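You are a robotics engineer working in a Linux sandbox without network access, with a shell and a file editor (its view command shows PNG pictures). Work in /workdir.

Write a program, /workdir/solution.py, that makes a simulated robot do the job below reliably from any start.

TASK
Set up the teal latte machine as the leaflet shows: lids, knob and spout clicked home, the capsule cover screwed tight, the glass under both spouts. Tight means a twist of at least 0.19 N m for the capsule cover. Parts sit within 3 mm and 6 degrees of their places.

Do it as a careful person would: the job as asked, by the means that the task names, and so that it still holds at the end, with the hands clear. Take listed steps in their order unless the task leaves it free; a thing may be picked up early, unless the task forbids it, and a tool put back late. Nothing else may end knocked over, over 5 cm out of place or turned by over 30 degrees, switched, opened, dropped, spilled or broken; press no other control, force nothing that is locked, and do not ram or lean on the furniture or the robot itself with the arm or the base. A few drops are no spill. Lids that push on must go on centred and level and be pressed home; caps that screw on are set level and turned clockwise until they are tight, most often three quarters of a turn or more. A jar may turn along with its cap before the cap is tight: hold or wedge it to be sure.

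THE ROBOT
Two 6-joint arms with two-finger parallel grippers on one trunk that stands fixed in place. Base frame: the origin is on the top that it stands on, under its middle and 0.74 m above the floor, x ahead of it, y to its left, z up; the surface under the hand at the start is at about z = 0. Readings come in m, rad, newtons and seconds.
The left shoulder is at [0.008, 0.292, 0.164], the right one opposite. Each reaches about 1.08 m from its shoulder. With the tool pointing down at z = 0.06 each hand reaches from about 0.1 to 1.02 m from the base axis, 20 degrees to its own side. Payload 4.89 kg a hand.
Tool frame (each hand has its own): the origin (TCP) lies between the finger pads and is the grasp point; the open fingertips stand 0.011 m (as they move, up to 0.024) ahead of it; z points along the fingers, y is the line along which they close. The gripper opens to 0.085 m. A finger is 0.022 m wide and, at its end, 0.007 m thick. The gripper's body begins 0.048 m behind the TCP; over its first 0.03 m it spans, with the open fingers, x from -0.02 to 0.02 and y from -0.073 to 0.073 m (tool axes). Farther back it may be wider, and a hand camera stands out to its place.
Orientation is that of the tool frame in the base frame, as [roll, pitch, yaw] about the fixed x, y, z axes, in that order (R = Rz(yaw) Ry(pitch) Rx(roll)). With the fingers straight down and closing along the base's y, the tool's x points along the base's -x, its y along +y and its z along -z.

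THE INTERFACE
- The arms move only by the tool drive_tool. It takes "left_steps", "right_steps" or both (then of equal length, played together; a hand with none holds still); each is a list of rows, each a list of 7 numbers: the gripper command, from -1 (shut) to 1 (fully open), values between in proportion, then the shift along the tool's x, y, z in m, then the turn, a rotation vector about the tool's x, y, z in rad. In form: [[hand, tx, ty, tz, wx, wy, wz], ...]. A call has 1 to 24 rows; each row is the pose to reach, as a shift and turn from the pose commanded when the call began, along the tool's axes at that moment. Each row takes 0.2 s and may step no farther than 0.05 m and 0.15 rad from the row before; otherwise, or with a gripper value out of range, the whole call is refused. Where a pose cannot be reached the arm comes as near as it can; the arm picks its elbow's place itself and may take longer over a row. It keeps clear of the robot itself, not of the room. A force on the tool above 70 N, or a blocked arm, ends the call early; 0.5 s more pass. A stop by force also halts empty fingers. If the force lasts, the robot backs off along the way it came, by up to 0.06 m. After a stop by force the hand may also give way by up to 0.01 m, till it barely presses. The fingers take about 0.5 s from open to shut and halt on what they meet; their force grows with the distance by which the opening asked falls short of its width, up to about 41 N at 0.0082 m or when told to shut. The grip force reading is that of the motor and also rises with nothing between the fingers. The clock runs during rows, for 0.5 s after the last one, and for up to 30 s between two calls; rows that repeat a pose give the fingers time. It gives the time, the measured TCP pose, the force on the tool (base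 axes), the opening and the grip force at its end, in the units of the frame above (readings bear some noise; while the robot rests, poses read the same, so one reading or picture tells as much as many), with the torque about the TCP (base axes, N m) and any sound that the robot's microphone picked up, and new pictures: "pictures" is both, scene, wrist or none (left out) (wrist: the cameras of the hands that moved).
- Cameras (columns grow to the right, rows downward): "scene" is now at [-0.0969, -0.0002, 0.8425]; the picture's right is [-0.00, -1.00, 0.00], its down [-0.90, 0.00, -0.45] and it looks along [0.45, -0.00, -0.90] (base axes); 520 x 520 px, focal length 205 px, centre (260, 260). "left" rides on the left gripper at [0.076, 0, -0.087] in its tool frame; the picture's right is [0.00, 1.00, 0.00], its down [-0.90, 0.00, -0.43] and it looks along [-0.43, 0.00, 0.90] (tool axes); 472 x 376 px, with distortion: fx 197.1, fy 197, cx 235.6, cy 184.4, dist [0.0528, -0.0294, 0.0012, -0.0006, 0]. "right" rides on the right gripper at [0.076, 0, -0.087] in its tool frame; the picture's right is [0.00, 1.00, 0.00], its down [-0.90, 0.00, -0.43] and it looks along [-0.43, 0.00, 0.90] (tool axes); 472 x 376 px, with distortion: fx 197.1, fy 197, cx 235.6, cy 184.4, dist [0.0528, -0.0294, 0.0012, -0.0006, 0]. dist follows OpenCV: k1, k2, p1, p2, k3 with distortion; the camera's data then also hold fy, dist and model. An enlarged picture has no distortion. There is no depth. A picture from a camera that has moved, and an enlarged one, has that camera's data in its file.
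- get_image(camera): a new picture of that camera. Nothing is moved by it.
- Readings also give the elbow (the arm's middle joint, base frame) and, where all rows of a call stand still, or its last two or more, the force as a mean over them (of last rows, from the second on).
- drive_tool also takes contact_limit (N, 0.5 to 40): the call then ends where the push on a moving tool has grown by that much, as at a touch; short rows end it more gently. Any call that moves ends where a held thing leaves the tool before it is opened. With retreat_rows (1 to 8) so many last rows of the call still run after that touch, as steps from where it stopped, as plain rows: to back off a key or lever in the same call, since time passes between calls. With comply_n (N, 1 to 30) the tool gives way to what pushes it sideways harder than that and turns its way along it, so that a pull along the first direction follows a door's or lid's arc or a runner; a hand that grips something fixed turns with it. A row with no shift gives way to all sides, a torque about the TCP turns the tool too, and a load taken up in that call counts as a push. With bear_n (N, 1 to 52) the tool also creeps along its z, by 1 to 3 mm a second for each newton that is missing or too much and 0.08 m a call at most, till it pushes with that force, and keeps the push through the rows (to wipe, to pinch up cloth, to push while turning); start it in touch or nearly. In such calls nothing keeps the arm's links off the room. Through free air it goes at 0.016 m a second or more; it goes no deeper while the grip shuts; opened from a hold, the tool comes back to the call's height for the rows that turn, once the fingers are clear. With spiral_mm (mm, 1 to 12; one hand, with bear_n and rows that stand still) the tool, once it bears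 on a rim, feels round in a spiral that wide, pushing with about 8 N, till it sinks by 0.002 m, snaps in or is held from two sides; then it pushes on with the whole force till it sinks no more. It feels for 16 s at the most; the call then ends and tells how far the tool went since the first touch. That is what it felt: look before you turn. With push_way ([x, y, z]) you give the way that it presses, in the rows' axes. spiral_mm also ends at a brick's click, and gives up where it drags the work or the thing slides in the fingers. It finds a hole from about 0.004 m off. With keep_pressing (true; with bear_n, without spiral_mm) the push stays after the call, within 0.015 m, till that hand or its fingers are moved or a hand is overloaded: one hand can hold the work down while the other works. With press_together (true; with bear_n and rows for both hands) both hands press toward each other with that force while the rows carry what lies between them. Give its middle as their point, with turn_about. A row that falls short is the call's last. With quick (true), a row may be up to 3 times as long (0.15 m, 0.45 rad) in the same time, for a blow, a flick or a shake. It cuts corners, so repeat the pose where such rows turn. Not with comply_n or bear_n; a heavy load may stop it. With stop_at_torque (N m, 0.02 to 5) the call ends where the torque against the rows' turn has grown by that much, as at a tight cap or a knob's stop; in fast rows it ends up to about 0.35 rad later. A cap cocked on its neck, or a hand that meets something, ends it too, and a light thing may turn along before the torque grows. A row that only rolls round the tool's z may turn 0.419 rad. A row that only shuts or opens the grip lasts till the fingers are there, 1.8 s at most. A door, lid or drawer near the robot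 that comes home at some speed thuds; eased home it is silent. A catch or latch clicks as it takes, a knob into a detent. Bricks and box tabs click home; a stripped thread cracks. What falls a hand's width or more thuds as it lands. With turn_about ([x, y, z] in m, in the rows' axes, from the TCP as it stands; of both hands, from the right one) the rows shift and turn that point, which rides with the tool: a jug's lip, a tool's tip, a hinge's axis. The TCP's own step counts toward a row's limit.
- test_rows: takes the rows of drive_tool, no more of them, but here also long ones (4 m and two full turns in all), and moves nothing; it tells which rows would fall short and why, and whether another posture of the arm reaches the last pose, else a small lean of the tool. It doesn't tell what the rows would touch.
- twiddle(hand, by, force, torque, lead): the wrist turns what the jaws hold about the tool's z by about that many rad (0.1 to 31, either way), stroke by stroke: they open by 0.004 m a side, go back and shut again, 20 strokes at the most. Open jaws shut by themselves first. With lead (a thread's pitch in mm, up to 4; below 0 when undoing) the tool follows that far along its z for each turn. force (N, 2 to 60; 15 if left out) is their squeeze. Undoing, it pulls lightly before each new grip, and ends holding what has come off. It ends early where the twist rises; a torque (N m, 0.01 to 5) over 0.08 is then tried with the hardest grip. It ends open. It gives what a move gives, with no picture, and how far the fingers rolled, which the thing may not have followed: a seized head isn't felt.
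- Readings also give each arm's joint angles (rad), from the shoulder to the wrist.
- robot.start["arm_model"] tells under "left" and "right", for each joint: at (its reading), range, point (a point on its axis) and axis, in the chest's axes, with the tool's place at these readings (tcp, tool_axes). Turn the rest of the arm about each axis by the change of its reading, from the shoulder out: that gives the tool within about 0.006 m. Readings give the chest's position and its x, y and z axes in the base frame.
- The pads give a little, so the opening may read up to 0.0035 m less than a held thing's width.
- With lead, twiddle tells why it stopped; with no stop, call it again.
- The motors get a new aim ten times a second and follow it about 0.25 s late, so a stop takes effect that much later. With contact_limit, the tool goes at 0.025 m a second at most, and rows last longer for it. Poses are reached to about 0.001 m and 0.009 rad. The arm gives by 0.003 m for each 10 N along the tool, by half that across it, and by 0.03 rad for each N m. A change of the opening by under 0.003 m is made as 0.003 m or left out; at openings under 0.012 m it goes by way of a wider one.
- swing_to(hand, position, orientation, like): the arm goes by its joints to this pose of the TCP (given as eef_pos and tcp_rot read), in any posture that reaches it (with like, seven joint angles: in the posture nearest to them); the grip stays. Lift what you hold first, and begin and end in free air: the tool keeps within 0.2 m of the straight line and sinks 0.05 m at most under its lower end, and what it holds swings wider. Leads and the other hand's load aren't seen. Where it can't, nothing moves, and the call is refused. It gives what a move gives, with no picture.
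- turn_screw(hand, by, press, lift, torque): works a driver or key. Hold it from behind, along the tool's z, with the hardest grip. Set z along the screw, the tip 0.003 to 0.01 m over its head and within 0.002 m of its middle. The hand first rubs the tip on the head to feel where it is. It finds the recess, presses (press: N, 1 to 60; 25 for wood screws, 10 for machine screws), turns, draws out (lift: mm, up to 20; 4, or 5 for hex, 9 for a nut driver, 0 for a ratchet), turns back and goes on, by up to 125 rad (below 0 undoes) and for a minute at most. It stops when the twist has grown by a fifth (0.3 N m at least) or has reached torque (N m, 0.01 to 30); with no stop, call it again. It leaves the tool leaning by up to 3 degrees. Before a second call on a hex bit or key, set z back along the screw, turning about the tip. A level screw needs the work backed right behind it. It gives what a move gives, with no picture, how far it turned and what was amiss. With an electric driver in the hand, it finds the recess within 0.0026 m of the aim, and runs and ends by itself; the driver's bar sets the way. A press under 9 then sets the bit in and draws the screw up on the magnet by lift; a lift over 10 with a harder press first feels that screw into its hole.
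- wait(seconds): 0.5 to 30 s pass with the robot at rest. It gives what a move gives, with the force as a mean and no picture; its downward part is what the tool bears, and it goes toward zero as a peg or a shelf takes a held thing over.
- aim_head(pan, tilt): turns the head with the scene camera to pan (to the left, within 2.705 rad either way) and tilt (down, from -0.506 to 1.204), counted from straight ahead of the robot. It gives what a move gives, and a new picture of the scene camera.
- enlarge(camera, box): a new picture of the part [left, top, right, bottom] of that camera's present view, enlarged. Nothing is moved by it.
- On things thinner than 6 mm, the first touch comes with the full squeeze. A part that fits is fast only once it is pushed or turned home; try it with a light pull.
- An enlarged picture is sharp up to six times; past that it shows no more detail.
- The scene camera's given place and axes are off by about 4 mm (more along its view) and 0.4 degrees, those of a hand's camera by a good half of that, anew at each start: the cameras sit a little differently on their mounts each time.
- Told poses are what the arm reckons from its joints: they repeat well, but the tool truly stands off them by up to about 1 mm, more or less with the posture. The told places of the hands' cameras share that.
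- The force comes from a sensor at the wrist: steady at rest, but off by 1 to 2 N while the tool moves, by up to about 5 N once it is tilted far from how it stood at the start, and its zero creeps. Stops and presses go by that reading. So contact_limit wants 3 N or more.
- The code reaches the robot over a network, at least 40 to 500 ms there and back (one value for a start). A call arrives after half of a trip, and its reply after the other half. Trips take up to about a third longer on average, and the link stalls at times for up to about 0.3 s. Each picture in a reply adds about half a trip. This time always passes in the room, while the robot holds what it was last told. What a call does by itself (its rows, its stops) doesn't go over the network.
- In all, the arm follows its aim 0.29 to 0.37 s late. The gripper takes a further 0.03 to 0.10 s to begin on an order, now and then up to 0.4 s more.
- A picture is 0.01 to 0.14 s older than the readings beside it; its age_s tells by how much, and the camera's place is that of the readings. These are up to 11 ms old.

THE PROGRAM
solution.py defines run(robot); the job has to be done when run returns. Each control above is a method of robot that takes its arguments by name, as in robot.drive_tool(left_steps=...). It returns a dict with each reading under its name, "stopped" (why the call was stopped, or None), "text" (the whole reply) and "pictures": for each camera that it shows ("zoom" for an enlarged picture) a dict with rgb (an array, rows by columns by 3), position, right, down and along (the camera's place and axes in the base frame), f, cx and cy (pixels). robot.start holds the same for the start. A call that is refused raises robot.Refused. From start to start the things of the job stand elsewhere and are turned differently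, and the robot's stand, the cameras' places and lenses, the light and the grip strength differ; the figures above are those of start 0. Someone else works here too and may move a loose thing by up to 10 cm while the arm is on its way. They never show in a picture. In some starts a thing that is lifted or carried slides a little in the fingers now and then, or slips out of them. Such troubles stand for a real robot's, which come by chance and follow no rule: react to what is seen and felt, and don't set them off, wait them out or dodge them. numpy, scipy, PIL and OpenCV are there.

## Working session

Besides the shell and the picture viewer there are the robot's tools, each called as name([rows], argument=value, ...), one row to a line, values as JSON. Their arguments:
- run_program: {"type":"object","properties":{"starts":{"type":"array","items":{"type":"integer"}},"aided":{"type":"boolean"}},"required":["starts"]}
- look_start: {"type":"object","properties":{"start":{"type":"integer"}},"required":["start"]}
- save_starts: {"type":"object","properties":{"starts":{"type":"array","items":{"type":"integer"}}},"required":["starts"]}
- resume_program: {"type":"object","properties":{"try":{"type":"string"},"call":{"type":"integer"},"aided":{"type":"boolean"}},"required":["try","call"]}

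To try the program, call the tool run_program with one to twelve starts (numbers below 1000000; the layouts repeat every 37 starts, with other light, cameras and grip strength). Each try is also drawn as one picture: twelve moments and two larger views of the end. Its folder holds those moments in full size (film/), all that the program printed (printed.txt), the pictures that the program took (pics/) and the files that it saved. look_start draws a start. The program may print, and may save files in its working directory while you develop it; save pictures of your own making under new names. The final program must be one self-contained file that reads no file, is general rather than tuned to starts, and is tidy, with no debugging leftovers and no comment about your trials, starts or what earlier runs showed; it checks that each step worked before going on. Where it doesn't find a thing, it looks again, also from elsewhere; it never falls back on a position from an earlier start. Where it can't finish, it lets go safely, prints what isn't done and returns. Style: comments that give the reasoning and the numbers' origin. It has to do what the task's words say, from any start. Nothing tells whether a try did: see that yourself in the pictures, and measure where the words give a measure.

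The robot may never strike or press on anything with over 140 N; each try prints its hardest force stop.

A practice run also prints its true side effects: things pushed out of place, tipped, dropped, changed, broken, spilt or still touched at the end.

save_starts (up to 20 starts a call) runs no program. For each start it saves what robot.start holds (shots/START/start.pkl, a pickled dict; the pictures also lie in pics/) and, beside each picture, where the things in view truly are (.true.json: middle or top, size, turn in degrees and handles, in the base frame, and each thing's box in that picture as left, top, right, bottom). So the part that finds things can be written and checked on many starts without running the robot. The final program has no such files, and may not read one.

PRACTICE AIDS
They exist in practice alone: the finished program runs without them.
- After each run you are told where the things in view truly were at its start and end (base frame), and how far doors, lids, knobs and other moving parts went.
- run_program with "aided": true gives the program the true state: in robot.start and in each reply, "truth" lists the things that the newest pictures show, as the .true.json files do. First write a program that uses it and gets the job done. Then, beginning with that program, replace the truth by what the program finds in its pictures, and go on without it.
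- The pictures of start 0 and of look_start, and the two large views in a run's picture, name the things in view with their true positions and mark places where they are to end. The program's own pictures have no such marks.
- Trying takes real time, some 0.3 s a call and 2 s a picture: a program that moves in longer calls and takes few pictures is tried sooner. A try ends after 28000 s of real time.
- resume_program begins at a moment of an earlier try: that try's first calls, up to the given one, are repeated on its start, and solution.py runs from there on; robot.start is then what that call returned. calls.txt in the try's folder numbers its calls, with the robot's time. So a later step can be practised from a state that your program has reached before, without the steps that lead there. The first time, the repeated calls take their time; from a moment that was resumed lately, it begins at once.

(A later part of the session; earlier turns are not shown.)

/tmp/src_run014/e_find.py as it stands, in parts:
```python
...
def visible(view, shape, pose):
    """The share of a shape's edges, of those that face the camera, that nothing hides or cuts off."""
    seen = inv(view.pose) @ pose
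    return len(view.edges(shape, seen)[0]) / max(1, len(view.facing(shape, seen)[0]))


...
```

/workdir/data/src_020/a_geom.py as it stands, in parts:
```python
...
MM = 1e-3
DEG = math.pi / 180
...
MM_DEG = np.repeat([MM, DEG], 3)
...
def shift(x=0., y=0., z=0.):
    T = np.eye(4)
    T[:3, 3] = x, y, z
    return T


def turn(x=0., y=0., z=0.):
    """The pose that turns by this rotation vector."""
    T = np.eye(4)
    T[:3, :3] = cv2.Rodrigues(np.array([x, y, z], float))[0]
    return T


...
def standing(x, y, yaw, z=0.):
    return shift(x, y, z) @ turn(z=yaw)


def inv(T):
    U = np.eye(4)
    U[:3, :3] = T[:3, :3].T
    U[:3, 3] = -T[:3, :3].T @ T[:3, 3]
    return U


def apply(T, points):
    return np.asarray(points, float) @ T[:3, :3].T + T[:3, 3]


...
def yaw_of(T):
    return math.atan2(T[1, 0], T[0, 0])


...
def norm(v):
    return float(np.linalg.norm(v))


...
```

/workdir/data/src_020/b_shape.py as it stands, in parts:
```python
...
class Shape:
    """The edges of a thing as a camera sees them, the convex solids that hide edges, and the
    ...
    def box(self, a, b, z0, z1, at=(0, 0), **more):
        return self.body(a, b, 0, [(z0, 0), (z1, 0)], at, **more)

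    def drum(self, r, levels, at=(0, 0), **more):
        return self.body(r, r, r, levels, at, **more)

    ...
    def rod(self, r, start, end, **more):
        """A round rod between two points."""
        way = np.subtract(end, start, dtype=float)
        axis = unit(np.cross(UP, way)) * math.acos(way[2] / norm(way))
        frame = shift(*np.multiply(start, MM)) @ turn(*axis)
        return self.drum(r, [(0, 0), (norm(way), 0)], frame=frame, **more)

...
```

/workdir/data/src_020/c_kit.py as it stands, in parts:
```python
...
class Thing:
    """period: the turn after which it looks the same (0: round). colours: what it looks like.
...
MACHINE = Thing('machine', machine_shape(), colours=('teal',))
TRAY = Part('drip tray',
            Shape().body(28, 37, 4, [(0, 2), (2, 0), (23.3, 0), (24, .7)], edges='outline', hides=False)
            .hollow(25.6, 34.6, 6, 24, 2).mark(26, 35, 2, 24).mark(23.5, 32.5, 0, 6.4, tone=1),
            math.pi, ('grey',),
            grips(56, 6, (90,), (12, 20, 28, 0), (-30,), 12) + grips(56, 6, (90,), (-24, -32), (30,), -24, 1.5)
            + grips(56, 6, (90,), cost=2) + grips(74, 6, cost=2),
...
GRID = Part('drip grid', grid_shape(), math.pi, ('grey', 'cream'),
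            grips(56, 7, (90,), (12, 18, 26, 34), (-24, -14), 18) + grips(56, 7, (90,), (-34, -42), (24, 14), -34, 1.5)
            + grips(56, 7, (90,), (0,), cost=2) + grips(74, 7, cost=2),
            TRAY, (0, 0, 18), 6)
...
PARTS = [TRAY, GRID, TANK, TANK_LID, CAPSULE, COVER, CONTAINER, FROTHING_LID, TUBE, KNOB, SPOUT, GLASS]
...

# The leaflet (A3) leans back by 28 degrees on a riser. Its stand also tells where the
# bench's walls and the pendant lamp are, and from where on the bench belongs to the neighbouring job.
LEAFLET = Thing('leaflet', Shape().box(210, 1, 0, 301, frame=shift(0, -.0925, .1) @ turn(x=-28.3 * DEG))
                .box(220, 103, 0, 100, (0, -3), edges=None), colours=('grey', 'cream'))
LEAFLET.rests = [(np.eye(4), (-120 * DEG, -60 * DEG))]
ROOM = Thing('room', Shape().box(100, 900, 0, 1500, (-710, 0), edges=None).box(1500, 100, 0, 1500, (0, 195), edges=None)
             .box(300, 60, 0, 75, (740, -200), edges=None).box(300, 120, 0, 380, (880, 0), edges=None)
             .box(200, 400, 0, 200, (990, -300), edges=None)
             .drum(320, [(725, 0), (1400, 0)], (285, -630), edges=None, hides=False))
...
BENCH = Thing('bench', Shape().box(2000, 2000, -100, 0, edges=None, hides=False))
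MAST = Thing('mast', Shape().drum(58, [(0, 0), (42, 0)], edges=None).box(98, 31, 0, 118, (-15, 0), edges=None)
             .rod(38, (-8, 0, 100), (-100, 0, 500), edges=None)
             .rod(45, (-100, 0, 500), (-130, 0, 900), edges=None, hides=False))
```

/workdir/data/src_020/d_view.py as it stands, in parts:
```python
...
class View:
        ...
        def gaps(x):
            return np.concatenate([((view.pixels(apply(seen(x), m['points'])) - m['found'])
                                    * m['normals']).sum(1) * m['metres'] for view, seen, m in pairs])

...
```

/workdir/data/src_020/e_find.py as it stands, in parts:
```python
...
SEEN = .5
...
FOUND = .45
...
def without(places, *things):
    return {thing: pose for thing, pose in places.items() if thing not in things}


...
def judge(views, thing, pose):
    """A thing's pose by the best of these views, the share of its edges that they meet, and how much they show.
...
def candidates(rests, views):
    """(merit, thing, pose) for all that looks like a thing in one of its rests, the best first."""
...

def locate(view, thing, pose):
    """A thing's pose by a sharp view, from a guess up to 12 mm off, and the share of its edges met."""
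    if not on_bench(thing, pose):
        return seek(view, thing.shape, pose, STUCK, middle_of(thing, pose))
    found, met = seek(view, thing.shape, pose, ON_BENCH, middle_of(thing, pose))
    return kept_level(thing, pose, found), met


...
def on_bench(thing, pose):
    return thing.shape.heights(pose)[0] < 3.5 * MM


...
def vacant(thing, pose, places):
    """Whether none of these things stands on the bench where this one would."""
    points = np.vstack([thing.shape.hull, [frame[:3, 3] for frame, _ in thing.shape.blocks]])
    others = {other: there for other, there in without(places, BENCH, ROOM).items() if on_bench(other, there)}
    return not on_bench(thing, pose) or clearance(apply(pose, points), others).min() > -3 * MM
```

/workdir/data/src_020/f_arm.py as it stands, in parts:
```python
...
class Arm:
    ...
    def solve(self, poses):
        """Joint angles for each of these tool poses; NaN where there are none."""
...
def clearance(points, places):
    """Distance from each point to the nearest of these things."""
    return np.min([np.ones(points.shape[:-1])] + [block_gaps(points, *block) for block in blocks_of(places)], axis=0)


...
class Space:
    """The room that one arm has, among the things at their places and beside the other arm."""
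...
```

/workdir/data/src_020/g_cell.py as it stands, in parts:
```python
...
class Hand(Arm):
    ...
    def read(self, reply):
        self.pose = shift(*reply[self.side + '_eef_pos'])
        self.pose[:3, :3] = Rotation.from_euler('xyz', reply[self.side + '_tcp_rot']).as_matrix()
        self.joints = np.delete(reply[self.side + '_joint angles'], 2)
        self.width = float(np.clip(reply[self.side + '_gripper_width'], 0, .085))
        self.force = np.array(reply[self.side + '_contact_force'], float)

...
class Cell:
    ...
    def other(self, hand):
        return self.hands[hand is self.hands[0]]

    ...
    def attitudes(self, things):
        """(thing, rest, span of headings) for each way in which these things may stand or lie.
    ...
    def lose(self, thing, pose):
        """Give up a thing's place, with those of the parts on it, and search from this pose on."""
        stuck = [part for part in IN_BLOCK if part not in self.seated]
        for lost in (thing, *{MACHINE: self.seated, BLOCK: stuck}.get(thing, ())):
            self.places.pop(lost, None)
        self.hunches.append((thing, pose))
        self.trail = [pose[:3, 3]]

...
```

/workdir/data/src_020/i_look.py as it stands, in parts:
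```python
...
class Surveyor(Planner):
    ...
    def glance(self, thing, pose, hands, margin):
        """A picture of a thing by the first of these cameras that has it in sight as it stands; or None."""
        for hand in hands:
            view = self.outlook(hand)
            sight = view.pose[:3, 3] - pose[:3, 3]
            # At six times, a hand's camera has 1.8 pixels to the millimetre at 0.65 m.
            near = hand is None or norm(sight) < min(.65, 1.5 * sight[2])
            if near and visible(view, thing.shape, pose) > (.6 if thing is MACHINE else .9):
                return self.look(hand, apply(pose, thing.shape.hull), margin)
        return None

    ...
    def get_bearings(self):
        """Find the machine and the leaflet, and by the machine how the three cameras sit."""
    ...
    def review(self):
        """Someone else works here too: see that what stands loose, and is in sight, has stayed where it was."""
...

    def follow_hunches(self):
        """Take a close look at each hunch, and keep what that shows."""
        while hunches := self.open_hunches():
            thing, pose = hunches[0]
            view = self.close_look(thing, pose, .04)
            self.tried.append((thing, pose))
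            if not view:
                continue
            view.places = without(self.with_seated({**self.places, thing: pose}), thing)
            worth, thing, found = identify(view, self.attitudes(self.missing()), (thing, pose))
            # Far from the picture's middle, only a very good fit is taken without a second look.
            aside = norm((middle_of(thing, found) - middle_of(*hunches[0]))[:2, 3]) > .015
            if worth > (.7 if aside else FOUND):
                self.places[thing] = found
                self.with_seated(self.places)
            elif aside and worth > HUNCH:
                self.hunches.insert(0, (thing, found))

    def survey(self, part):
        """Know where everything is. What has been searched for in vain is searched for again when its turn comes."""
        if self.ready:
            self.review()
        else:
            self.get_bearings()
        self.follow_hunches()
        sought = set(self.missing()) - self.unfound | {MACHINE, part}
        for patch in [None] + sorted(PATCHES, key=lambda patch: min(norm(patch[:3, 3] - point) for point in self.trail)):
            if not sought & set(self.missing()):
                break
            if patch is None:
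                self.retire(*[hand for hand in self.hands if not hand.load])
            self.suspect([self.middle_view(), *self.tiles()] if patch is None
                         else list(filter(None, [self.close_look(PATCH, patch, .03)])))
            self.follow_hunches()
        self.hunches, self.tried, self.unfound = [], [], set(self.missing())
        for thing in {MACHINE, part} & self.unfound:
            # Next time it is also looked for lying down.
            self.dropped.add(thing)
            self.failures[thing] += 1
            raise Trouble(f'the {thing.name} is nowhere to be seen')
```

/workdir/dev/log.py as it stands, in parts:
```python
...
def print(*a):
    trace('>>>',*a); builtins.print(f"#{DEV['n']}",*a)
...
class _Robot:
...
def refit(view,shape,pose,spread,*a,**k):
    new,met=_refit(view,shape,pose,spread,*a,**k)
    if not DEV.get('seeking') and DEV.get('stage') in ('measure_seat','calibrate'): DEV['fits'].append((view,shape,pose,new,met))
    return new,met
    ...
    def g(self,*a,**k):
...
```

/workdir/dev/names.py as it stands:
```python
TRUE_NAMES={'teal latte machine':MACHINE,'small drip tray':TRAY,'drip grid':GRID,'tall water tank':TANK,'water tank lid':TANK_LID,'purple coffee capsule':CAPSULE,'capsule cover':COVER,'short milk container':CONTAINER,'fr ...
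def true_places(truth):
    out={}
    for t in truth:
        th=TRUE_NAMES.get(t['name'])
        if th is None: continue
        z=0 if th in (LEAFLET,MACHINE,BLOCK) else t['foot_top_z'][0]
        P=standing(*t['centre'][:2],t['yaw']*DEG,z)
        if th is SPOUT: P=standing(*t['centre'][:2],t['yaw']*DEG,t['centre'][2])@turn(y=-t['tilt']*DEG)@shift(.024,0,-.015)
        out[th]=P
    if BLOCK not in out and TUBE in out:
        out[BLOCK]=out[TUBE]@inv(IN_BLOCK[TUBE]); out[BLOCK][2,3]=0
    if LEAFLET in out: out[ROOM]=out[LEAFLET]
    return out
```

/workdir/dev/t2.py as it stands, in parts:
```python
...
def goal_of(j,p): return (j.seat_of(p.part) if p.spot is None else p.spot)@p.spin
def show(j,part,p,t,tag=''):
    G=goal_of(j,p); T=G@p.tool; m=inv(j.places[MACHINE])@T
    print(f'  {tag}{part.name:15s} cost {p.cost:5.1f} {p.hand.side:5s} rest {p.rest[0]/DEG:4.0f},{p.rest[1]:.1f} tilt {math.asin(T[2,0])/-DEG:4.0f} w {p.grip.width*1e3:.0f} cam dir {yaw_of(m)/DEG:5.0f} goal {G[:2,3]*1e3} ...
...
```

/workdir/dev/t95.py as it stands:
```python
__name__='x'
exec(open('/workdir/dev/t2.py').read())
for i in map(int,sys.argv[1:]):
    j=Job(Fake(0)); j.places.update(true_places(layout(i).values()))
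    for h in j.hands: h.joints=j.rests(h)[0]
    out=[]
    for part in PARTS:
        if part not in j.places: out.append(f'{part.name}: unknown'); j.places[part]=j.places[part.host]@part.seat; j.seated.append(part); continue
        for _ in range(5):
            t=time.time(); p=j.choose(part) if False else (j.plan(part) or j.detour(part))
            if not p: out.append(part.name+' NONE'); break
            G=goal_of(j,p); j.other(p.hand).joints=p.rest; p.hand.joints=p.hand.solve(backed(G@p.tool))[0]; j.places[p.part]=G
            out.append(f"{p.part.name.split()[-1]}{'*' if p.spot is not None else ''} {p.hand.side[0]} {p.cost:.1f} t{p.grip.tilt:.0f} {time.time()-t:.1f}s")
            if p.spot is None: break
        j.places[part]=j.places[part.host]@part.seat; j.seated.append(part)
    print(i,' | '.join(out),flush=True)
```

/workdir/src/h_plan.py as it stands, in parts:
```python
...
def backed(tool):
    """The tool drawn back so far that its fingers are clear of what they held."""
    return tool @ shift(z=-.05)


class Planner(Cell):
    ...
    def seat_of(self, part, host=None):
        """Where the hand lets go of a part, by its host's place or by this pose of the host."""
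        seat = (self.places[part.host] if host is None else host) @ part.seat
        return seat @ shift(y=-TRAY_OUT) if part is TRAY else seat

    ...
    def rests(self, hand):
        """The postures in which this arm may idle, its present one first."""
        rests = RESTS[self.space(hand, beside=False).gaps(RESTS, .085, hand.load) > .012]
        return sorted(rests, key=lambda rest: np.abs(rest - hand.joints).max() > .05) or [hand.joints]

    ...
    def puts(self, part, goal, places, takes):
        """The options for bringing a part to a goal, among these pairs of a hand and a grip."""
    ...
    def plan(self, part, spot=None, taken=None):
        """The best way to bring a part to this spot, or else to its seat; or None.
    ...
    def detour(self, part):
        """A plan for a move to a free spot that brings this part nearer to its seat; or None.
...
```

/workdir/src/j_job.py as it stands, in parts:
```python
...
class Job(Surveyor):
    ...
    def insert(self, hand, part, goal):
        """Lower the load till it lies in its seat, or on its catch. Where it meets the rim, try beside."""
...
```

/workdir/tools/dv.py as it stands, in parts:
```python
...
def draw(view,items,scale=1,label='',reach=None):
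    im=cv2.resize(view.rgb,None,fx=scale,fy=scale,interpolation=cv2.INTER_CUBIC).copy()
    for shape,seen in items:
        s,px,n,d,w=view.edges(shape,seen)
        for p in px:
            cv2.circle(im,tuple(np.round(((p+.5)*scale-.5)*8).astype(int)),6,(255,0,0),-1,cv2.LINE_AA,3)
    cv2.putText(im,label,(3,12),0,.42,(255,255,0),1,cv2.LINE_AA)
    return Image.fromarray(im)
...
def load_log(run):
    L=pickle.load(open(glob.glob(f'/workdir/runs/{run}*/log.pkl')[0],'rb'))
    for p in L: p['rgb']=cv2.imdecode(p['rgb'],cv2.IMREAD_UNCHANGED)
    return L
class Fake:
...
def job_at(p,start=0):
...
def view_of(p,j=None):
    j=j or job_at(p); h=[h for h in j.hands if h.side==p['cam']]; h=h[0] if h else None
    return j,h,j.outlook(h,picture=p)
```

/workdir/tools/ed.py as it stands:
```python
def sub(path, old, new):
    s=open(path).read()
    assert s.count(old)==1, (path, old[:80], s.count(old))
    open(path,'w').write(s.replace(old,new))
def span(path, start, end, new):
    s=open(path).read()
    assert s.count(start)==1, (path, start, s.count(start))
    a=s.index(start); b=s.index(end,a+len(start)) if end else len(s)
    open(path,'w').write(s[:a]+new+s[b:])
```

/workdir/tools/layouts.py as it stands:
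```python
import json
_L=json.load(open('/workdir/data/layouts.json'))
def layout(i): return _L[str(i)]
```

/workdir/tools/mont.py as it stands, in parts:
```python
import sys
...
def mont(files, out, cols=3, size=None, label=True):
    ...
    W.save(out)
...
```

```bash
cd /workdir && python3 - <<'E'
import sys; sys.path.insert(0,'tools')
from ed import *
s=open('src/c_kit.py').read()
i=s.index("MAST = Thing('mast'")
s=s[:i]+'''MAST = Thing('mast', Shape().drum(51, [(0, 0), (45, 0)], edges=None).drum(44, [(45, 0), (88, 0)], edges=None)
             .box(92, 28, 88, 108, (-17, 0), edges=None).rod(21, (-2, 0, 105), (-100, 0, 515), edges=None)
             .rod(45, (-100, 0, 500), (-130, 0, 900), edges=None, hides=False))
'''
open('src/c_kit.py','w').write(s)
E
python3 dev/u2.py 18 2>&1 | cut -c1-200 | grep -v -e '-[2-9][0-9]\.' -e nan
```

```text
drip tray all takes [('l', 0, 56, np.float64(3.1)), ('r', 0, 56, np.float64(2.2)), ('l', 32, 56, np.float64(3.0)), ('l', 0, 56, np.float64(2.3)), ('r', 0, 56, np.float64(1.6)), ('l', 15, 56, np.float6
  push [True, True]
  puts [('l', 24, 56, np.float64(5.4)), ('r', 24, 56, np.float64(5.4))]
drip tray bare takes [('l', 12, 56, np.float64(1.3)), ('r', 12, 56, np.float64(1.3)), ('l', 20, 56, np.float64(1.1)), ('r', 20, 56, np.float64(4.0)), ('l', 28, 56, np.float64(1.0)), ('l', 0, 56, np.fl
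  push [True, True]
  puts [('l', 24, 56, np.float64(5.4)), ('r', 24, 56, np.float64(5.4))]
    l 12 56 0 [25.06 21.88 20.81 10.43  3.12 -3.88 -9.94 32.99] [1.12 0.24 2.25 2.57 1.77 1.18]
    l 20 56 0 [ 27.93  17.46   7.13  -2.79  -9.11 -12.71 -12.76  20.31] [1.2  0.27 2.27 2.64 1.9  1.25]
    l 28 56 0 [ 12.67   2.56  -6.71 -12.01 -12.03 -12.03 -11.67  -4.28] [1.27 0.3  2.27 2.7  2.05 1.31]
    l 0 56 0 [-0.84 -3.5  -3.5  -3.5  -3.5  -3.5  -3.5  -2.91] [1.01 0.23 2.23 2.45 1.57 1.08]
    l -24 56 180 [29.51 21.38 14.61 10.11  8.88  7.08  4.57 13.8 ] [ 1.23  0.28  2.27  2.67  1.97 -1.86]
    l 15 56 0 [ 6.58 -0.31 -2.39 -2.39 -2.39 -2.58 -8.56 13.08] [1.09 0.26 2.25 2.62 1.81 1.14]
    l 30 56 0 [  9.31  -0.28  -8.06 -10.08 -10.08 -10.08  -8.17  -2.24] [1.22 0.32 2.28 2.76 2.07 1.25]
    l -30 56 180 [25.21 15.27  5.89 -2.07 -5.62 -6.18 -7.72 11.06] [ 1.22  0.32  2.28  2.76  2.07 -1.89]
    l 30 74 0 [-11.96  -9.    -9.    -9.    -9.    -9.    -9.    -2.19] [ 0.75  0.26  2.57  3.22  1.22 -0.68]
    l 30 74 180 [-11.96  -9.    -9.    -9.    -9.    -9.    -9.    -2.19] [1.07 0.47 1.8  1.79 1.78 2.76]
    l -30 74 0 [-11.96  -9.    -9.    -9.    -9.    -9.    -9.    -2.19] [ 1.07  0.47  1.8   1.79  1.78 -0.38]
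    l -30 74 180 [-11.96  -9.    -9.    -9.    -9.    -9.    -9.    -2.19] [0.75 0.26 2.57 3.22 1.22 2.46]
    l 45 74 0 [   -9.    -9.    -9.    -9.    -9.    -9.    -9. -1000.] [ 0.62  0.48  2.69  3.74  0.99 -0.71]
    l 45 74 180 [-9.   -9.   -9.   -9.   -9.   -9.   -9.   13.24] [1.1  0.63 1.59 1.48 1.85 2.85]
    l -45 74 0 [-9.   -9.   -9.   -9.   -9.   -9.   -9.   13.24] [ 1.1   0.63  1.59  1.48  1.85 -0.29]
    l -45 74 180 [   -9.    -9.    -9.    -9.    -9.    -9.    -9. -1000.] [0.62 0.48 2.69 3.74 0.99 2.43]
    r 12 56 0 [25.06 21.88 20.81 10.43  3.12 -3.88 -9.94 32.99] [1.05 0.12 2.43 2.67 1.74 0.97]
    r 20 56 0 [ 27.93  17.46   7.13  -2.79  -9.11 -12.71 -12.76  20.31] [1.13 0.16 2.45 2.79 1.87 1.03]
    r 28 56 0 [ 12.67   2.56  -6.71 -12.01 -12.03 -12.03 -11.67   3.06] [1.21 0.21 2.47 2.9  2.01 1.09]
    r 0 56 0 [-0.84 -3.5  -3.5  -3.5  -3.5  -3.5  -3.5  -2.91] [0.93 0.12 2.37 2.48 1.57 0.86]
    r -24 56 180 [29.51 21.38 14.61 10.11  8.88  7.08  4.57 26.57] [ 1.17  0.18  2.46  2.84  1.94 -2.08]
    r -32 56 180 [18.42 16.17  6.84 -0.87 -3.8  -5.96 -9.81 -5.49] [ 1.25  0.24  2.48  2.95  2.08 -2.02]
    r 15 56 0 [ 6.58 -0.31 -2.39 -2.39 -2.39 -2.58 -8.56 13.08] [1.01 0.15 2.42 2.73 1.78 0.92]
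    r 30 56 0 [  9.31  -0.28  -8.06 -10.08 -10.08 -10.08  -8.17  -2.24] [1.16 0.24 2.47 2.97 2.03 1.03]
    r -30 56 180 [25.21 15.27  5.89 -2.07 -5.62 -6.18 -7.72 21.16] [ 1.16  0.24  2.47  2.97  2.03 -2.12]
    r 30 74 0 [-11.96  -9.    -9.    -9.    -9.    -9.    -9.    -2.19] [1.05 0.37 1.97 1.9  1.85 2.62]
    r 30 74 180 [-11.96  -9.    -9.    -9.    -9.    -9.    -9.    -2.19] [ 0.58  0.13  2.67  3.08  1.12 -1.  ]
    r -30 74 0 [-11.96  -9.    -9.    -9.    -9.    -9.    -9.    -2.19] [0.58 0.13 2.67 3.08 1.12 2.14]
    r -30 74 180 [-11.96  -9.    -9.    -9.    -9.    -9.    -9.    -2.19] [ 1.05  0.37  1.97  1.9   1.85 -0.53]
    r 45 74 0 [-9.   -9.   -9.   -9.   -9.   -9.   -9.   13.24] [1.1  0.52 1.79 1.6  1.94 2.74]
    r -45 74 180 [-9.   -9.   -9.   -9.   -9.   -9.   -9.   13.24] [ 1.1   0.52  1.79  1.6   1.94 -0.4 ]
drip grid all takes [('l', 30, 74, np.float64(6.0)), ('l', 30, 74, np.float64(5.6)), ('l', 45, 74, np.float64(8.0)), ('l', 45, 74, np.float64(3.9))]
  puts [('l', 26, 56, np.float64(5.1)), ('r', 26, 56, np.float64(5.0)), ('r', 34, 56, np.float64(6.8))]
drip grid bare takes [('l', 30, 74, np.float64(6.0)), ('l', 30, 74, np.float64(5.6)), ('l', 45, 74, np.float64(4.3)), ('l', 45, 74, np.float64(3.9))]
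  puts [('l', 26, 56, np.float64(5.1)), ('r', 26, 56, np.float64(5.0)), ('r', 34, 56, np.float64(6.8))]
    l 12 56 0 [ 17.46   5.84  -4.01 -10.74 -10.74 -10.74 -10.74  17.32] [1.05 0.21 2.23 2.53 1.76 1.12]
    l 18 56 0 [29.13 18.25  8.9   1.99  1.99  1.99  1.99 29.41] [1.11 0.22 2.24 2.59 1.86 1.16]
    l 18 56 0 [21.    9.34 -0.96 -8.01 -8.01 -8.01 -8.01 22.48] [1.09 0.22 2.24 2.6  1.86 1.14]
    l 26 56 0 [21.3  10.81  1.95 -2.08 -3.4  -4.28 -4.65 25.19] [1.18 0.25 2.26 2.67 2.   1.22]
    l 26 56 0 [21.46 12.69  6.98  6.34  5.44  4.86  4.62 25.18] [1.16 0.26 2.26 2.68 2.   1.2 ]
    l 34 56 0 [  5.13  -4.81 -12.66 -11.41 -11.41 -11.41 -11.41  -0.68] [1.25 0.3  2.27 2.74 2.14 1.27]
    l 34 56 0 [ 4.91 -4.86 -8.62 -3.42 -3.42 -3.42 -3.42  5.51] [1.23 0.3  2.27 2.76 2.14 1.25]
    l -34 56 180 [ 5.63  8.63 11.63  8.04  6.3   4.78  3.55 -0.68] [ 1.25  0.3   2.27  2.74  2.14 -1.87]
    l -34 56 180 [13.74 16.76 13.6   1.04 -1.31 -3.47 -5.35  7.39] [ 1.23  0.3   2.27  2.76  2.14 -1.89]
    l 45 74 0 [  -15.     -15.4    -18.23   -18.23   -18.23   -18.23   -18.23 -1000.  ] [ 0.56  0.36  2.67  3.56  0.96 -0.77]
    l 45 74 180 [-15.   -15.4  -18.23 -18.23 -18.23 -18.23 -18.23  -8.  ] [1.07 0.61 1.56 1.44 1.87 2.82]
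    l -45 74 0 [-15.   -15.4  -18.23 -18.23 -18.23 -18.23 -18.23  -8.  ] [ 1.07  0.61  1.56  1.44  1.87 -0.32]
    l -45 74 180 [  -15.     -15.4    -18.23   -18.23   -18.23   -18.23   -18.23 -1000.  ] [0.56 0.36 2.67 3.56 0.96 2.37]
    r 12 56 0 [ 17.46   5.84  -4.01 -10.74 -10.74 -10.74 -10.74  17.32] [0.98 0.09 2.38 2.61 1.74 0.9 ]
    r 18 56 0 [29.13 18.25  8.9   1.99  1.99  1.99  1.99 29.41] [1.04 0.11 2.41 2.71 1.83 0.94]
    r 18 56 0 [21.    9.34 -0.96 -8.01 -8.01 -8.01 -8.01 22.48] [1.01 0.12 2.41 2.71 1.82 0.92]
    r 26 56 0 [21.3  10.81  1.95 -2.08 -3.4  -4.28 -4.65 25.19] [1.11 0.15 2.44 2.84 1.96 1.  ]
    r 26 56 0 [21.46 12.69  6.98  6.34  5.44  4.86  4.62 25.18] [1.09 0.16 2.44 2.85 1.95 0.97]
    r 34 56 0 [  5.13  -4.81 -12.66 -11.41 -11.41 -11.41 -11.41   5.74] [1.19 0.21 2.47 2.97 2.1  1.04]
    r 34 56 0 [ 4.91 -4.86 -8.62 -3.42 -3.42 -3.42 -3.42  5.51] [1.17 0.22 2.47 2.99 2.09 1.02]
    r -34 56 180 [21.63 25.12 20.09  8.04  6.3   4.78  3.55 14.94] [ 1.19  0.21  2.47  2.97  2.1  -2.1 ]
    r -34 56 180 [30.34 26.17 13.6   1.04 -1.31 -3.47 -5.35 23.49] [ 1.17  0.22  2.47  2.99  2.09 -2.13]
    r -42 56 180 [ -7.96  -5.03  -2.     1.13   0.53  -0.06  -0.65 -17.67] [ 1.26  0.3   2.48  3.1   2.24 -2.06]
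    r -42 56 180 [ -0.43   2.73   5.95   9.25   8.63   8.02   7.4  -11.12] [ 1.24  0.31  2.48  3.13  2.23 -2.09]
    r 45 74 0 [-15.   -15.4  -18.23 -18.23 -18.23 -18.23 -18.23  -8.  ] [1.06 0.51 1.75 1.56 1.97 2.71]
    r -45 74 180 [-15.   -15.4  -18.23 -18.23 -18.23 -18.23 -18.23  -8.  ] [ 1.06  0.51  1.75  1.56  1.97 -0.43]
```

```bash
cd /workdir && cat > dev/u6.py <<'E'
__name__='x'
exec(open('/workdir/dev/t2.py').read())
for x in (.24,.255,.27,.285):
  for y in (-.1,-.05,-.02,0.,.03,.08):
    j=Job(Fake(0)); j.places[MACHINE]=standing(x,y,-90*DEG); j.places[ROOM]=j.places[LEAFLET]=standing(x+.22,y,-90*DEG)
    for h in j.hands: h.joints=j.rests(h)[0]
    out=[]
    for part in PARTS:
        p=j.puts(part,j.seat_of(part),j.places,list(itertools.product(j.hands,part.grips)))
        out.append(len(p))
        j.places[part]=j.places[part.host]@part.seat; j.seated.append(part)
    print(x,y,out,flush=True)
E
timeout 500 python3 dev/u6.py; timeout 300 python3 dev/t95.py 18
```

```text
0.24 -0.1 [5, 7, 10, 10, 14, 2, 12, 12, 14, 6, 10, 2]
0.24 -0.05 [3, 3, 12, 12, 14, 2, 14, 12, 14, 6, 12, 0]
0.24 -0.02 [0, 0, 14, 12, 14, 2, 14, 12, 14, 6, 12, 0]
0.24 0.0 [0, 0, 14, 12, 14, 2, 14, 12, 14, 6, 12, 0]
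0.24 0.03 [0, 0, 14, 12, 14, 2, 16, 12, 14, 6, 12, 0]
0.24 0.08 [4, 7, 12, 12, 14, 2, 16, 12, 14, 6, 12, 10]
0.255 -0.1 [6, 8, 10, 12, 14, 2, 14, 12, 14, 6, 12, 2]
0.255 -0.05 [5, 5, 14, 12, 14, 2, 14, 12, 14, 6, 12, 2]
0.255 -0.02 [0, 0, 14, 12, 14, 2, 16, 12, 14, 6, 12, 0]
0.255 0.0 [0, 0, 14, 12, 14, 2, 16, 12, 14, 6, 12, 1]
0.255 0.03 [0, 0, 14, 12, 14, 2, 16, 12, 14, 6, 12, 1]
0.255 0.08 [6, 9, 14, 12, 14, 2, 16, 12, 14, 6, 12, 11]
0.27 -0.1 [7, 9, 10, 12, 14, 2, 14, 12, 14, 6, 12, 2]
0.27 -0.05 [5, 7, 14, 12, 14, 2, 14, 12, 14, 6, 12, 2]
0.27 -0.02 [0, 0, 14, 12, 14, 2, 16, 12, 14, 6, 12, 2]
0.27 0.0 [0, 0, 14, 12, 14, 2, 18, 12, 14, 6, 12, 5]
0.27 0.03 [0, 0, 14, 12, 14, 2, 18, 12, 14, 6, 12, 8]
0.27 0.08 [7, 9, 14, 12, 14, 2, 16, 12, 14, 6, 12, 12]
0.285 -0.1 [7, 9, 10, 12, 14, 2, 14, 12, 14, 6, 12, 2]
0.285 -0.05 [8, 8, 14, 12, 14, 2, 16, 12, 14, 6, 12, 1]
0.285 -0.02 [2, 4, 14, 12, 14, 2, 18, 12, 14, 6, 12, 4]
0.285 0.0 [2, 4, 14, 12, 14, 2, 18, 12, 14, 6, 12, 7]
0.285 0.03 [2, 3, 14, 12, 14, 2, 18, 12, 14, 6, 12, 10]
0.285 0.08 [8, 9, 14, 12, 14, 2, 18, 12, 14, 6, 12, 13]
18 tray* l 5.4 t15 2.9s | tray l 12.1 t24 6.5s | grid* l 15.2 t30 7.5s | grid* l 6.4 t30 9.8s | grid* l 6.4 t30 11.6s | grid* l 6.4 t30 9.7s | grid* l 6.4 t30 10.8s | tank r 3.2 t0 1.8s | lid r 7.2 t0 3.2s | capsule r 6.3 t30 1.0s | cover r 5.3 t0 1.7s | container r 7.4 t15 0.6s | lid r 4.7 t15 0.8s | tube r 3.5 t0 1.7s | knob l 5.5 t0 10.5s | spout r 5.1 t0 0.8s | glass l 8.5 t60 25.7s
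```

```bash
cd /workdir && cat > dev/u7.py <<'E'
__name__='x'
exec(open('/workdir/dev/t2.py').read())
j=Job(Fake(0)); j.places.update(true_places(layout(18).values()))
for h in j.hands: h.joints=j.rests(h)[0]
j.places[TRAY]=j.places[MACHINE]@TRAY.seat; j.seated.append(TRAY)
p=j.detour(GRID); G=goal_of(j,p); j.other(p.hand).joints=p.rest; p.hand.joints=p.hand.solve(backed(G@p.tool))[0]; j.places[GRID]=G
print('aside',G[:3,3],yaw_of(G)/DEG)
_r=Space.route
def route(s,a,b,*x,**k):
    t=time.time(); w=_r(s,a,b,*x,**k); print('  route',s.arm.side,'gaps',s.gaps([a,b],x[0],*x[1:2])*1e3,w is not None,round(time.time()-t,1),a,b); return w
Space.route=route
takes=j.takes(GRID,j.places); puts=j.puts(GRID,j.seat_of(GRID),j.places,takes)
print([(h.side,g.tilt,v[0]) for (h,g),v in puts.items()])
for (hand,grip),put in puts.items():
    joints=hand.solve(takes[hand,grip][2]+put[2])
    print([round(Space(hand,{},j.other(hand),r).gaps(joints,.085).min()*1e3) for r in j.rests(j.other(hand))])
print(j.plan(GRID))
E
timeout 500 python3 dev/u7.py
```

```text
aside [0.46 0.42 0.  ] -86.0
[('right', 26, np.float64(5.004985920208002))]
[9, -2, 19, 50, 50, 50, 50, 50, 50, 50, 50]
  route right gaps [ 8.51 21.46] False 4.3 [1.1  1.14 0.67 2.05 1.96 0.98] [1.14 0.02 2.41 2.66 1.96 1.02]
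  route right gaps [18.52 21.46] False 4.5 [1.1  1.14 0.67 2.05 1.96 0.98] [1.14 0.02 2.41 2.66 1.96 1.02]
None
```

```bash
cd /workdir && grep -h "TRUTH MOVED" runs/*/trace.txt | cut -c1-150 | awk '{$1="";print}' | sort | uniq | grep -i -e leaflet -e machine | head -20; python3 - <<'E'
exec(open('tools/dv.py').read())
L=load_log('021_start12'); last=None
for p in L:
    t=p['truth'].get('leaflet')
    if t and str(t.get('centre'))!=last: last=str(t.get('centre')); print(p['n'],{k:v for k,v in t.items() if k!='box'})
E
cat dev/u1.py
```

```text
 TRUTH MOVED leaflet [0.519, -0.027, 0.233] -> [0.531, -0.021, 0.233] tilt 0
 TRUTH MOVED leaflet [0.579, 0.072, 0.233] -> [0.555, -0.001, 0.233] tilt 0
 TRUTH MOVED leaflet [0.622, 0.037, 0.233] -> [0.641, 0.01, 0.233] tilt 0
 TRUTH MOVED leaflet [0.623, -0.024, 0.233] -> [0.631, -0.024, 0.233] tilt 0
 TRUTH MOVED leaflet [0.624, 0.08, 0.233] -> [0.639, 0.078, 0.233] tilt 0
 TRUTH MOVED teal latte machine [0.337, 0.008, 0.092] -> [0.358, -0.015, 0.092] tilt 0
 TRUTH MOVED teal latte machine [0.338, 0.016, 0.092] -> [0.337, 0.008, 0.092] tilt 0
 TRUTH MOVED teal latte machine [0.385, 0.027, 0.092] -> [0.338, 0.016, 0.092] tilt 0
 TRUTH MOVED teal latte machine [0.385, 0.031, 0.092] -> [0.355, 0.028, 0.092] tilt 0
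1 {'name': 'leaflet', 'centre': [0.579, 0.072, 0.233], 'size': [0.42, 0.193, 0.265], 'yaw': -89.0, 'tilt': 0, 'foot_top_z': [0.1, 0.365]}
10 {'name': 'leaflet', 'centre': [0.555, -0.001, 0.233], 'size': [0.42, 0.193, 0.265], 'yaw': -87.0, 'tilt': 0, 'foot_top_z': [0.1, 0.365]}
exec(open('/workdir/tools/dv.py').read())
ims=[]
for run in sys.argv[1:]:
    L=load_log(run); p=L[0]; q=[x for x in L if 'leaflet' in x['places']][0]
    j,h,v=view_of(p,job_at(p)); 
    tp=true_places(p['truth'].values())
    ims.append(draw(v,[(LEAFLET.shape,inv(v.pose)@q['places']['leaflet'])],1,run))
    print(run, v.size, v.f)
mont(ims,'pics/m.png',2,640)
```

```bash
cd /workdir && python3 - <<'E'
import sys; sys.path.insert(0,'tools')
from ed import *
sub('src/c_kit.py','''# The leaflet (A3) leans back by 28 degrees on a riser. Its stand also tells where the
# bench's walls and the pendant lamp are, and from where on the bench belongs to the neighbouring job.
LEAFLET = Thing('leaflet', Shape().box(210, 1, 0, 301, frame=shift(0, -.0925, .1) @ turn(x=-28.3 * DEG))
                .box(220, 103, 0, 100, (0, -3), edges=None), colours=('grey', 'cream'))
LEAFLET.rests = [(np.eye(4), (-120 * DEG, -60 * DEG))]
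ROOM = Thing('room', Shape().box(100, 900, 0, 1500, (-710, 0), edges=None).box(1500, 100, 0, 1500, (0, 195), edges=None)
''','''# The leaflet (A3) leans back by 28 degrees. Where it stands at first tells where its riser, the bench's
# walls and the pendant lamp are, and from where on the bench belongs to the neighbouring job.
LEAFLET = Thing('leaflet', Shape().box(210, 1, 0, 301, frame=shift(0, -.0925, .1) @ turn(x=-28.3 * DEG)),
                colours=('grey', 'cream'))
LEAFLET.rests = [(np.eye(4), (-120 * DEG, -60 * DEG))]
RISER = Thing('riser', Shape().box(220, 103, 0, 98, (0, -3), edges=None))
ROOM = Thing('room', Shape().box(100, 900, 0, 1500, (-710, 0), edges=None).box(1500, 100, 0, 1500, (0, 195), edges=None)
''')
E
grep -n "ROOM\|LEAFLET" src/*.py dev/names.py dev/log.py dev/sabo.py tools/*.py | grep -v "^src/c_kit" | cut -c1-170; cat dev/names.py
```

```text
src/e_find.py:217:    others = {other: there for other, there in without(places, BENCH, ROOM).items() if on_bench(other, there)}
src/i_look.py:106:        for thing in (MACHINE, LEAFLET, ROOM):
src/i_look.py:110:            for worth, thing, pose in candidates(self.attitudes([MACHINE, LEAFLET]), views):
src/i_look.py:113:            if MACHINE in self.places and LEAFLET in self.places:
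src/i_look.py:119:        self.places[ROOM] = self.places[LEAFLET]
src/i_look.py:137:        self.places[ROOM] = self.places[LEAFLET] = refit(
src/i_look.py:138:            view, LEAFLET.shape, error @ self.places[LEAFLET], (6, 6, .5, .05, .05, .5) * MM_DEG, (10, 7, 5, 3, 2))[0]
src/i_look.py:149:        for thing, pose in without(self.places, BENCH, MAST, LEAFLET, ROOM).items():
dev/names.py:1:TRUE_NAMES={'teal latte machine':MACHINE,'small drip tray':TRAY,'drip grid':GRID,'tall water tank':TANK,'water tank lid':TANK_LID,'purple coffee capsule':C
dev/names.py:7:        z=0 if th in (LEAFLET,MACHINE,BLOCK) else t['foot_top_z'][0]
dev/names.py:13:    if LEAFLET in out: out[ROOM]=out[LEAFLET]
dev/log.py:114:    if MACHINE in self.places: trace('    mount',c.mount[:3]*1e3,c.mount[3:]/DEG,'machine',_vs(MACHINE,self.places[MACHINE]),'leaflet',_vs(LEAFLET,self.pla
tools/dv.py:17:BY_NAME={t.name:t for t in PARTS+[MACHINE,BLOCK,LEAFLET,ROOM,BENCH,MAST]}
TRUE_NAMES={'teal latte machine':MACHINE,'small drip tray':TRAY,'drip grid':GRID,'tall water tank':TANK,'water tank lid':TANK_LID,'purple coffee capsule':CAPSULE,'capsule cover':COVER,'short milk container':CONTAINER,'frothing lid':FROTHING_LID,'suction tube':TUBE,'froth knob':KNOB,'milk spout':SPOUT,'latte glass':GLASS,'drying block':BLOCK,'leaflet':LEAFLET}
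def true_places(truth):
    out={}
    for t in truth:
        th=TRUE_NAMES.get(t['name'])
        if th is None: continue
        z=0 if th in (LEAFLET,MACHINE,BLOCK) else t['foot_top_z'][0]
        P=standing(*t['centre'][:2],t['yaw']*DEG,z)
        if th is SPOUT: P=standing(*t['centre'][:2],t['yaw']*DEG,t['centre'][2])@turn(y=-t['tilt']*DEG)@shift(.024,0,-.015)
        out[th]=P
    if BLOCK not in out and TUBE in out:
        out[BLOCK]=out[TUBE]@inv(IN_BLOCK[TUBE]); out[BLOCK][2,3]=0
    if LEAFLET in out: out[ROOM]=out[LEAFLET]
    return out
```

```bash
cd /workdir && python3 - <<'E'
import sys; sys.path.insert(0,'tools')
from ed import *
sub('src/c_kit.py','''RISER = Thing('riser', Shape().box(220, 103, 0, 98, (0, -3), edges=None))
ROOM = Thing('room', Shape().box(100, 900, 0, 1500, (-710, 0), edges=None).box(1500, 100, 0, 1500, (0, 195), edges=None)
''','''ROOM = Thing('room', Shape().box(220, 103, 0, 98, (0, -3), edges=None)
             .box(100, 900, 0, 1500, (-710, 0), edges=None).box(1500, 100, 0, 1500, (0, 195), edges=None)
''')
sub('src/e_find.py','''    others = {other: there for other, there in without(places, BENCH, ROOM).items() if on_bench(other, there)}
    return not on_bench(thing, pose) or clearance(apply(pose, points), others).min() > -3 * MM
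''','''    others = {other: there for other, there in without(places, BENCH, ROOM).items() if on_bench(other, there)}
    # A thin thing can't reach deep into another one, so those are compared by their footprints.
    own, *prints = [cv2.convexHull(np.float32(apply(there, other.shape.hull)[:, :2] / MM))
                    for other, there in [(thing, pose), *without(others, MACHINE, MAST).items()]]
    shared = any(cv2.intersectConvexConvex(own, other)[0] > .4 * min(map(cv2.contourArea, (own, other)))
                 for other in prints)
    return not on_bench(thing, pose) or not shared and clearance(apply(pose, points), others).min() > -3 * MM
''')
sub('src/e_find.py','''def locate(view, thing, pose):''','''def find_leaflet(view, pose):
    """The leaflet's pose by a view of the scene camera; this pose, if it doesn't show."""
    view.places = without(view.places, LEAFLET, ROOM)
    guesses = [pose] + [guess for *_, guess in candidates([(LEAFLET, *LEAFLET.rests[0])], [view])[:2]]
    # Its panels repeat every 84 mm, so a guess that lies beside the right one fits nearly as well.
    fits = [judge([view], LEAFLET, guess @ shift(x=.084 * step)) for guess in guesses for step in range(-2, 3)]
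    return max([(pose, SEEN)] + fits, key=lambda result: result[1])[0]


def locate(view, thing, pose):''')
sub('src/i_look.py','''        self.places[ROOM] = self.places[LEAFLET]
        # The hunches''','''        self.places[ROOM] = self.places[LEAFLET] = find_leaflet(views[0], self.places[LEAFLET])
        # The hunches''')
sub('src/i_look.py','''        self.places[ROOM] = self.places[LEAFLET] = refit(
            view, LEAFLET.shape, error @ self.places[LEAFLET], (6, 6, .5, .05, .05, .5) * MM_DEG, (10, 7, 5, 3, 2))[0]
''','''        # The room goes by the first picture, now with the camera's true pose: since then the leaflet may have been moved.
        self.places[ROOM] = self.places[LEAFLET] = find_leaflet(views[0], error @ self.places[LEAFLET])
''')
sub('src/i_look.py','''        for thing, pose in without(self.places, BENCH, MAST, LEAFLET, ROOM).items():
            view = on_bench(thing, pose) and self.glance(thing, pose, [*self.hands, None], .015)
            if view:
                found, met, _ = judge([view], thing, pose)
                if met < .4 or norm(found[:3, 3] - pose[:3, 3]) > 5 * MM:
                    self.lose(thing, pose)
''','''        def moved(view, thing, pose):
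            found, met, _ = judge([view], thing, pose)
            return met < .4 or norm(found[:3, 3] - pose[:3, 3]) > 5 * MM

        for thing, pose in without(self.places, BENCH, MAST, LEAFLET, ROOM).items():
            view = on_bench(thing, pose) and self.glance(thing, pose, [*self.hands, None], .015)
            if view and moved(view, thing, pose):
                self.lose(thing, pose)
        view = self.glance(LEAFLET, self.places[LEAFLET], [None], .12)
        if view and moved(view, LEAFLET, self.places[LEAFLET]):
            self.places[LEAFLET] = find_leaflet(view, self.places[LEAFLET])
''')
sub('src/i_look.py','''(.6 if thing is MACHINE else .9)''','''(.6 if thing in (MACHINE, LEAFLET) else .9)''')
sub('src/i_look.py','''        if self.ready:
            self.review()
        else:
            self.get_bearings()
''','''        if not self.ready:
            self.get_bearings()
        self.review()
''')
E
cat > dev/u8.py <<'E'
exec(open('/workdir/tools/dv.py').read())
import time
for d in sorted(glob.glob('/workdir/runs/'+sys.argv[1]+'*')):
    run=os.path.basename(d); L=load_log(run); p=L[0]
    j,h,v=view_of(p,job_at(p)); tp=true_places(p['truth'].values()); t0=time.time()
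    for worth,thing,pose in candidates(j.attitudes([MACHINE,LEAFLET]),[v]):
        if worth>FOUND and vacant(thing,pose,j.places): j.places.setdefault(thing,pose)
    if LEAFLET not in j.places: print(run,'none'); continue
    a=j.places[LEAFLET]; t1=time.time(); b=find_leaflet(v,a)
    s=f'{run} first {(a-tp[LEAFLET])[:2,3]*1e3} {judge([v],LEAFLET,a)[1]:.2f} -> {(b-tp[LEAFLET])[:2,3]*1e3} {judge([v],LEAFLET,b)[1]:.2f} side {[round(judge([v],LEAFLET,b@shift(x=k*.084))[1],2) for k in (-1,1)]} {time.time()-t1:.1f}s'
    # later middle views
    for q in [q for q in L if q['cam']=='scene' and q['stage'] in ('get_bearings',None) and q['n']>8 and 'leaflet' in q['places']][:2]:
        j,h,v=view_of(q); tq=true_places(q['truth'].values())
        if visible(v,LEAFLET.shape,tq[LEAFLET])>.6:
            b=find_leaflet(v,tq[LEAFLET]@standing(.06,-.03,.05)); s+=f' | #{q["n"]} {(b-tq[LEAFLET])[:2,3]*1e3} {judge([v],LEAFLET,b)[1]:.2f}'
    print(s,flush=True)
E
timeout 550 python3 dev/u8.py 021_
```

```text
021_start12 first [-6.76 -0.72] 0.97 -> [-6.78 -0.71] 0.97 side [np.float64(0.74), np.float64(0.62)] 1.2s | #24 [-6.6  -0.92] 0.98 | #51 [1.78 1.2 ] 0.98
021_start13 first [17.37  3.26] 0.88 -> [12.68  2.95] 0.88 side [np.float64(0.69), np.float64(0.78)] 1.2s | #24 [14.   -5.09] 0.85 | #189 [14.01 -3.6 ] 0.90
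021_start14 first [ -5.01 -87.14] 0.66 -> [0.42 2.62] 0.96 side [np.float64(0.56), np.float64(0.66)] 1.2s | #24 [1.72 2.23] 0.98 | #51 [ 6.15 -0.96] 0.99
021_start15 first [ 0.81 -1.34] 0.96 -> [ 0.85 -1.33] 0.96 side [np.float64(0.77), np.float64(0.59)] 1.1s | #24 [ 0.21 -0.87] 0.98
021_start16 first [-8.   -4.01] 0.97 -> [-8.02 -4.02] 0.97 side [np.float64(0.7), np.float64(0.69)] 1.0s | #24 [-7.44 -3.95] 0.98
021_start17 first [5.29 5.97] 0.97 -> [5.3  5.95] 0.97 side [np.float64(0.59), np.float64(0.69)] 1.2s | #24 [5.98 5.75] 0.99
021_start18 first [ 1.85 -0.57] 0.96 -> [ 1.79 -0.56] 0.96 side [np.float64(0.7), np.float64(0.88)] 1.1s | #23 [ 2.01 -0.67] 0.99 | #47 [6.48 3.64] 0.99
021_start19 first [-5.65  3.62] 0.95 -> [-5.63  3.61] 0.95 side [np.float64(0.5), np.float64(0.57)] 1.3s | #24 [-5.85  3.78] 0.97 | #45 [8.92 3.06] 0.98Traceback (most recent call last):
  File "/workdir/dev/u8.py", line 10, in <module>
    s=f'{run} first {(a-tp[LEAFLET])[:2,3]*1e3} {judge([v],LEAFLET,a)[1]:.2f} -> {(b-tp[LEAFLET])[:2,3]*1e3} {judge([v],LEAFLET,b)[1]:.2f} side {[round(judge([v],LEAFLET,b@shift(x=k*.084))[1],2) for k in (-1,1)]} {time.time()-t1:.1f}s'
                        ~~^^^^^^^^^
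KeyError: <__main__.Thing object at 0x7fccdcc39bd0>
```

```bash
cd /workdir && python3 - <<'E'
import sys; sys.path.insert(0,'tools')
from ed import *
sub('src/e_find.py','''    return max([(pose, SEEN)] + fits, key=lambda result: result[1])[0]''','''    return max([(pose, SEEN)] + fits, key=lambda result: result[1] - .3 * norm(result[0][:3, 3] - pose[:3, 3]))[0]''')
span('src/i_look.py','''        def moved(view, thing, pose):''','''    def follow_hunches''','''        for thing, pose in without(self.places, BENCH, MAST, LEAFLET, ROOM).items():
            view = on_bench(thing, pose) and self.glance(thing, pose, [*self.hands, None], .015)
            if view:
                found, met, _ = judge([view], thing, pose)
                if met < .4 or norm(found[:3, 3] - pose[:3, 3]) > 5 * MM:
                    self.lose(thing, pose)
        if view := self.glance(LEAFLET, self.places[LEAFLET], [None], .1):
            self.places[LEAFLET] = find_leaflet(view, self.places[LEAFLET])

''')
E
cat tools/ed.py; sed -n 143,165p src/i_look.py
cat > dev/u9.py <<'E'
exec(open('/workdir/tools/dv.py').read())
ims=[]
for run in sys.argv[1:]:
    L=load_log(run); p=L[0]
    j,h,v=view_of(p,job_at(p)); tp=true_places(L[12]['truth'].values())
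    for worth,thing,pose in candidates(j.attitudes([MACHINE,LEAFLET]),[v]):
        if worth>FOUND and vacant(thing,pose,j.places): j.places.setdefault(thing,pose)
    b=find_leaflet(v,j.places[LEAFLET]); print(run,b[:2,3],tp.get(LEAFLET,np.eye(4))[:2,3],L[12]['truth'].get('leaflet'))
    ims.append(draw(v,[(LEAFLET.shape,inv(v.pose)@b)],1,run))
mont(ims,'pics/m.png',2,640)
E
python3 dev/u9.py 021_start13 021_start20
```

```text
def sub(path, old, new):
    s=open(path).read()
    assert s.count(old)==1, (path, old[:80], s.count(old))
    open(path,'w').write(s.replace(old,new))
def span(path, start, end, new):
    s=open(path).read()
    assert s.count(start)==1, (path, start, s.count(start))
    a=s.index(start); b=s.index(end,a+len(start)) if end else len(s)
    open(path,'w').write(s[:a]+new+s[b:])
    def suspect(self, views):
        self.hunches += [(thing, pose) for worth, thing, pose in candidates(self.attitudes(self.missing()), views)
                         if worth > HUNCH]

    def review(self):
        """Someone else works here too: see that what stands loose, and is in sight, has stayed where it was."""
        for thing, pose in without(self.places, BENCH, MAST, LEAFLET, ROOM).items():
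            view = on_bench(thing, pose) and self.glance(thing, pose, [*self.hands, None], .015)
            if view:
                found, met, _ = judge([view], thing, pose)
                if met < .4 or norm(found[:3, 3] - pose[:3, 3]) > 5 * MM:
                    self.lose(thing, pose)
        if view := self.glance(LEAFLET, self.places[LEAFLET], [None], .1):
            self.places[LEAFLET] = find_leaflet(view, self.places[LEAFLET])

    def follow_hunches(self):
        """Take a close look at each hunch, and keep what that shows."""
        while hunches := self.open_hunches():
            thing, pose = hunches[0]
            view = self.close_look(thing, pose, .04)
            self.tried.append((thing, pose))
            if not view:
                continue
021_start13 [ 0.64 -0.06] [ 0.62 -0.07] {'name': 'leaflet', 'centre': [0.624, -0.065, 0.233], 'size': [0.42, 0.193, 0.265], 'yaw': -90.0, 'tilt': 0, 'foot_top_z': [0.1, 0.365]}
021_start20 [0.62 0.09] [0.62 0.08] {'name': 'leaflet', 'centre': [0.624, 0.08, 0.233], 'size': [0.42, 0.193, 0.265], 'yaw': -90.0, 'tilt': 0, 'foot_top_z': [0.1, 0.365]}
```

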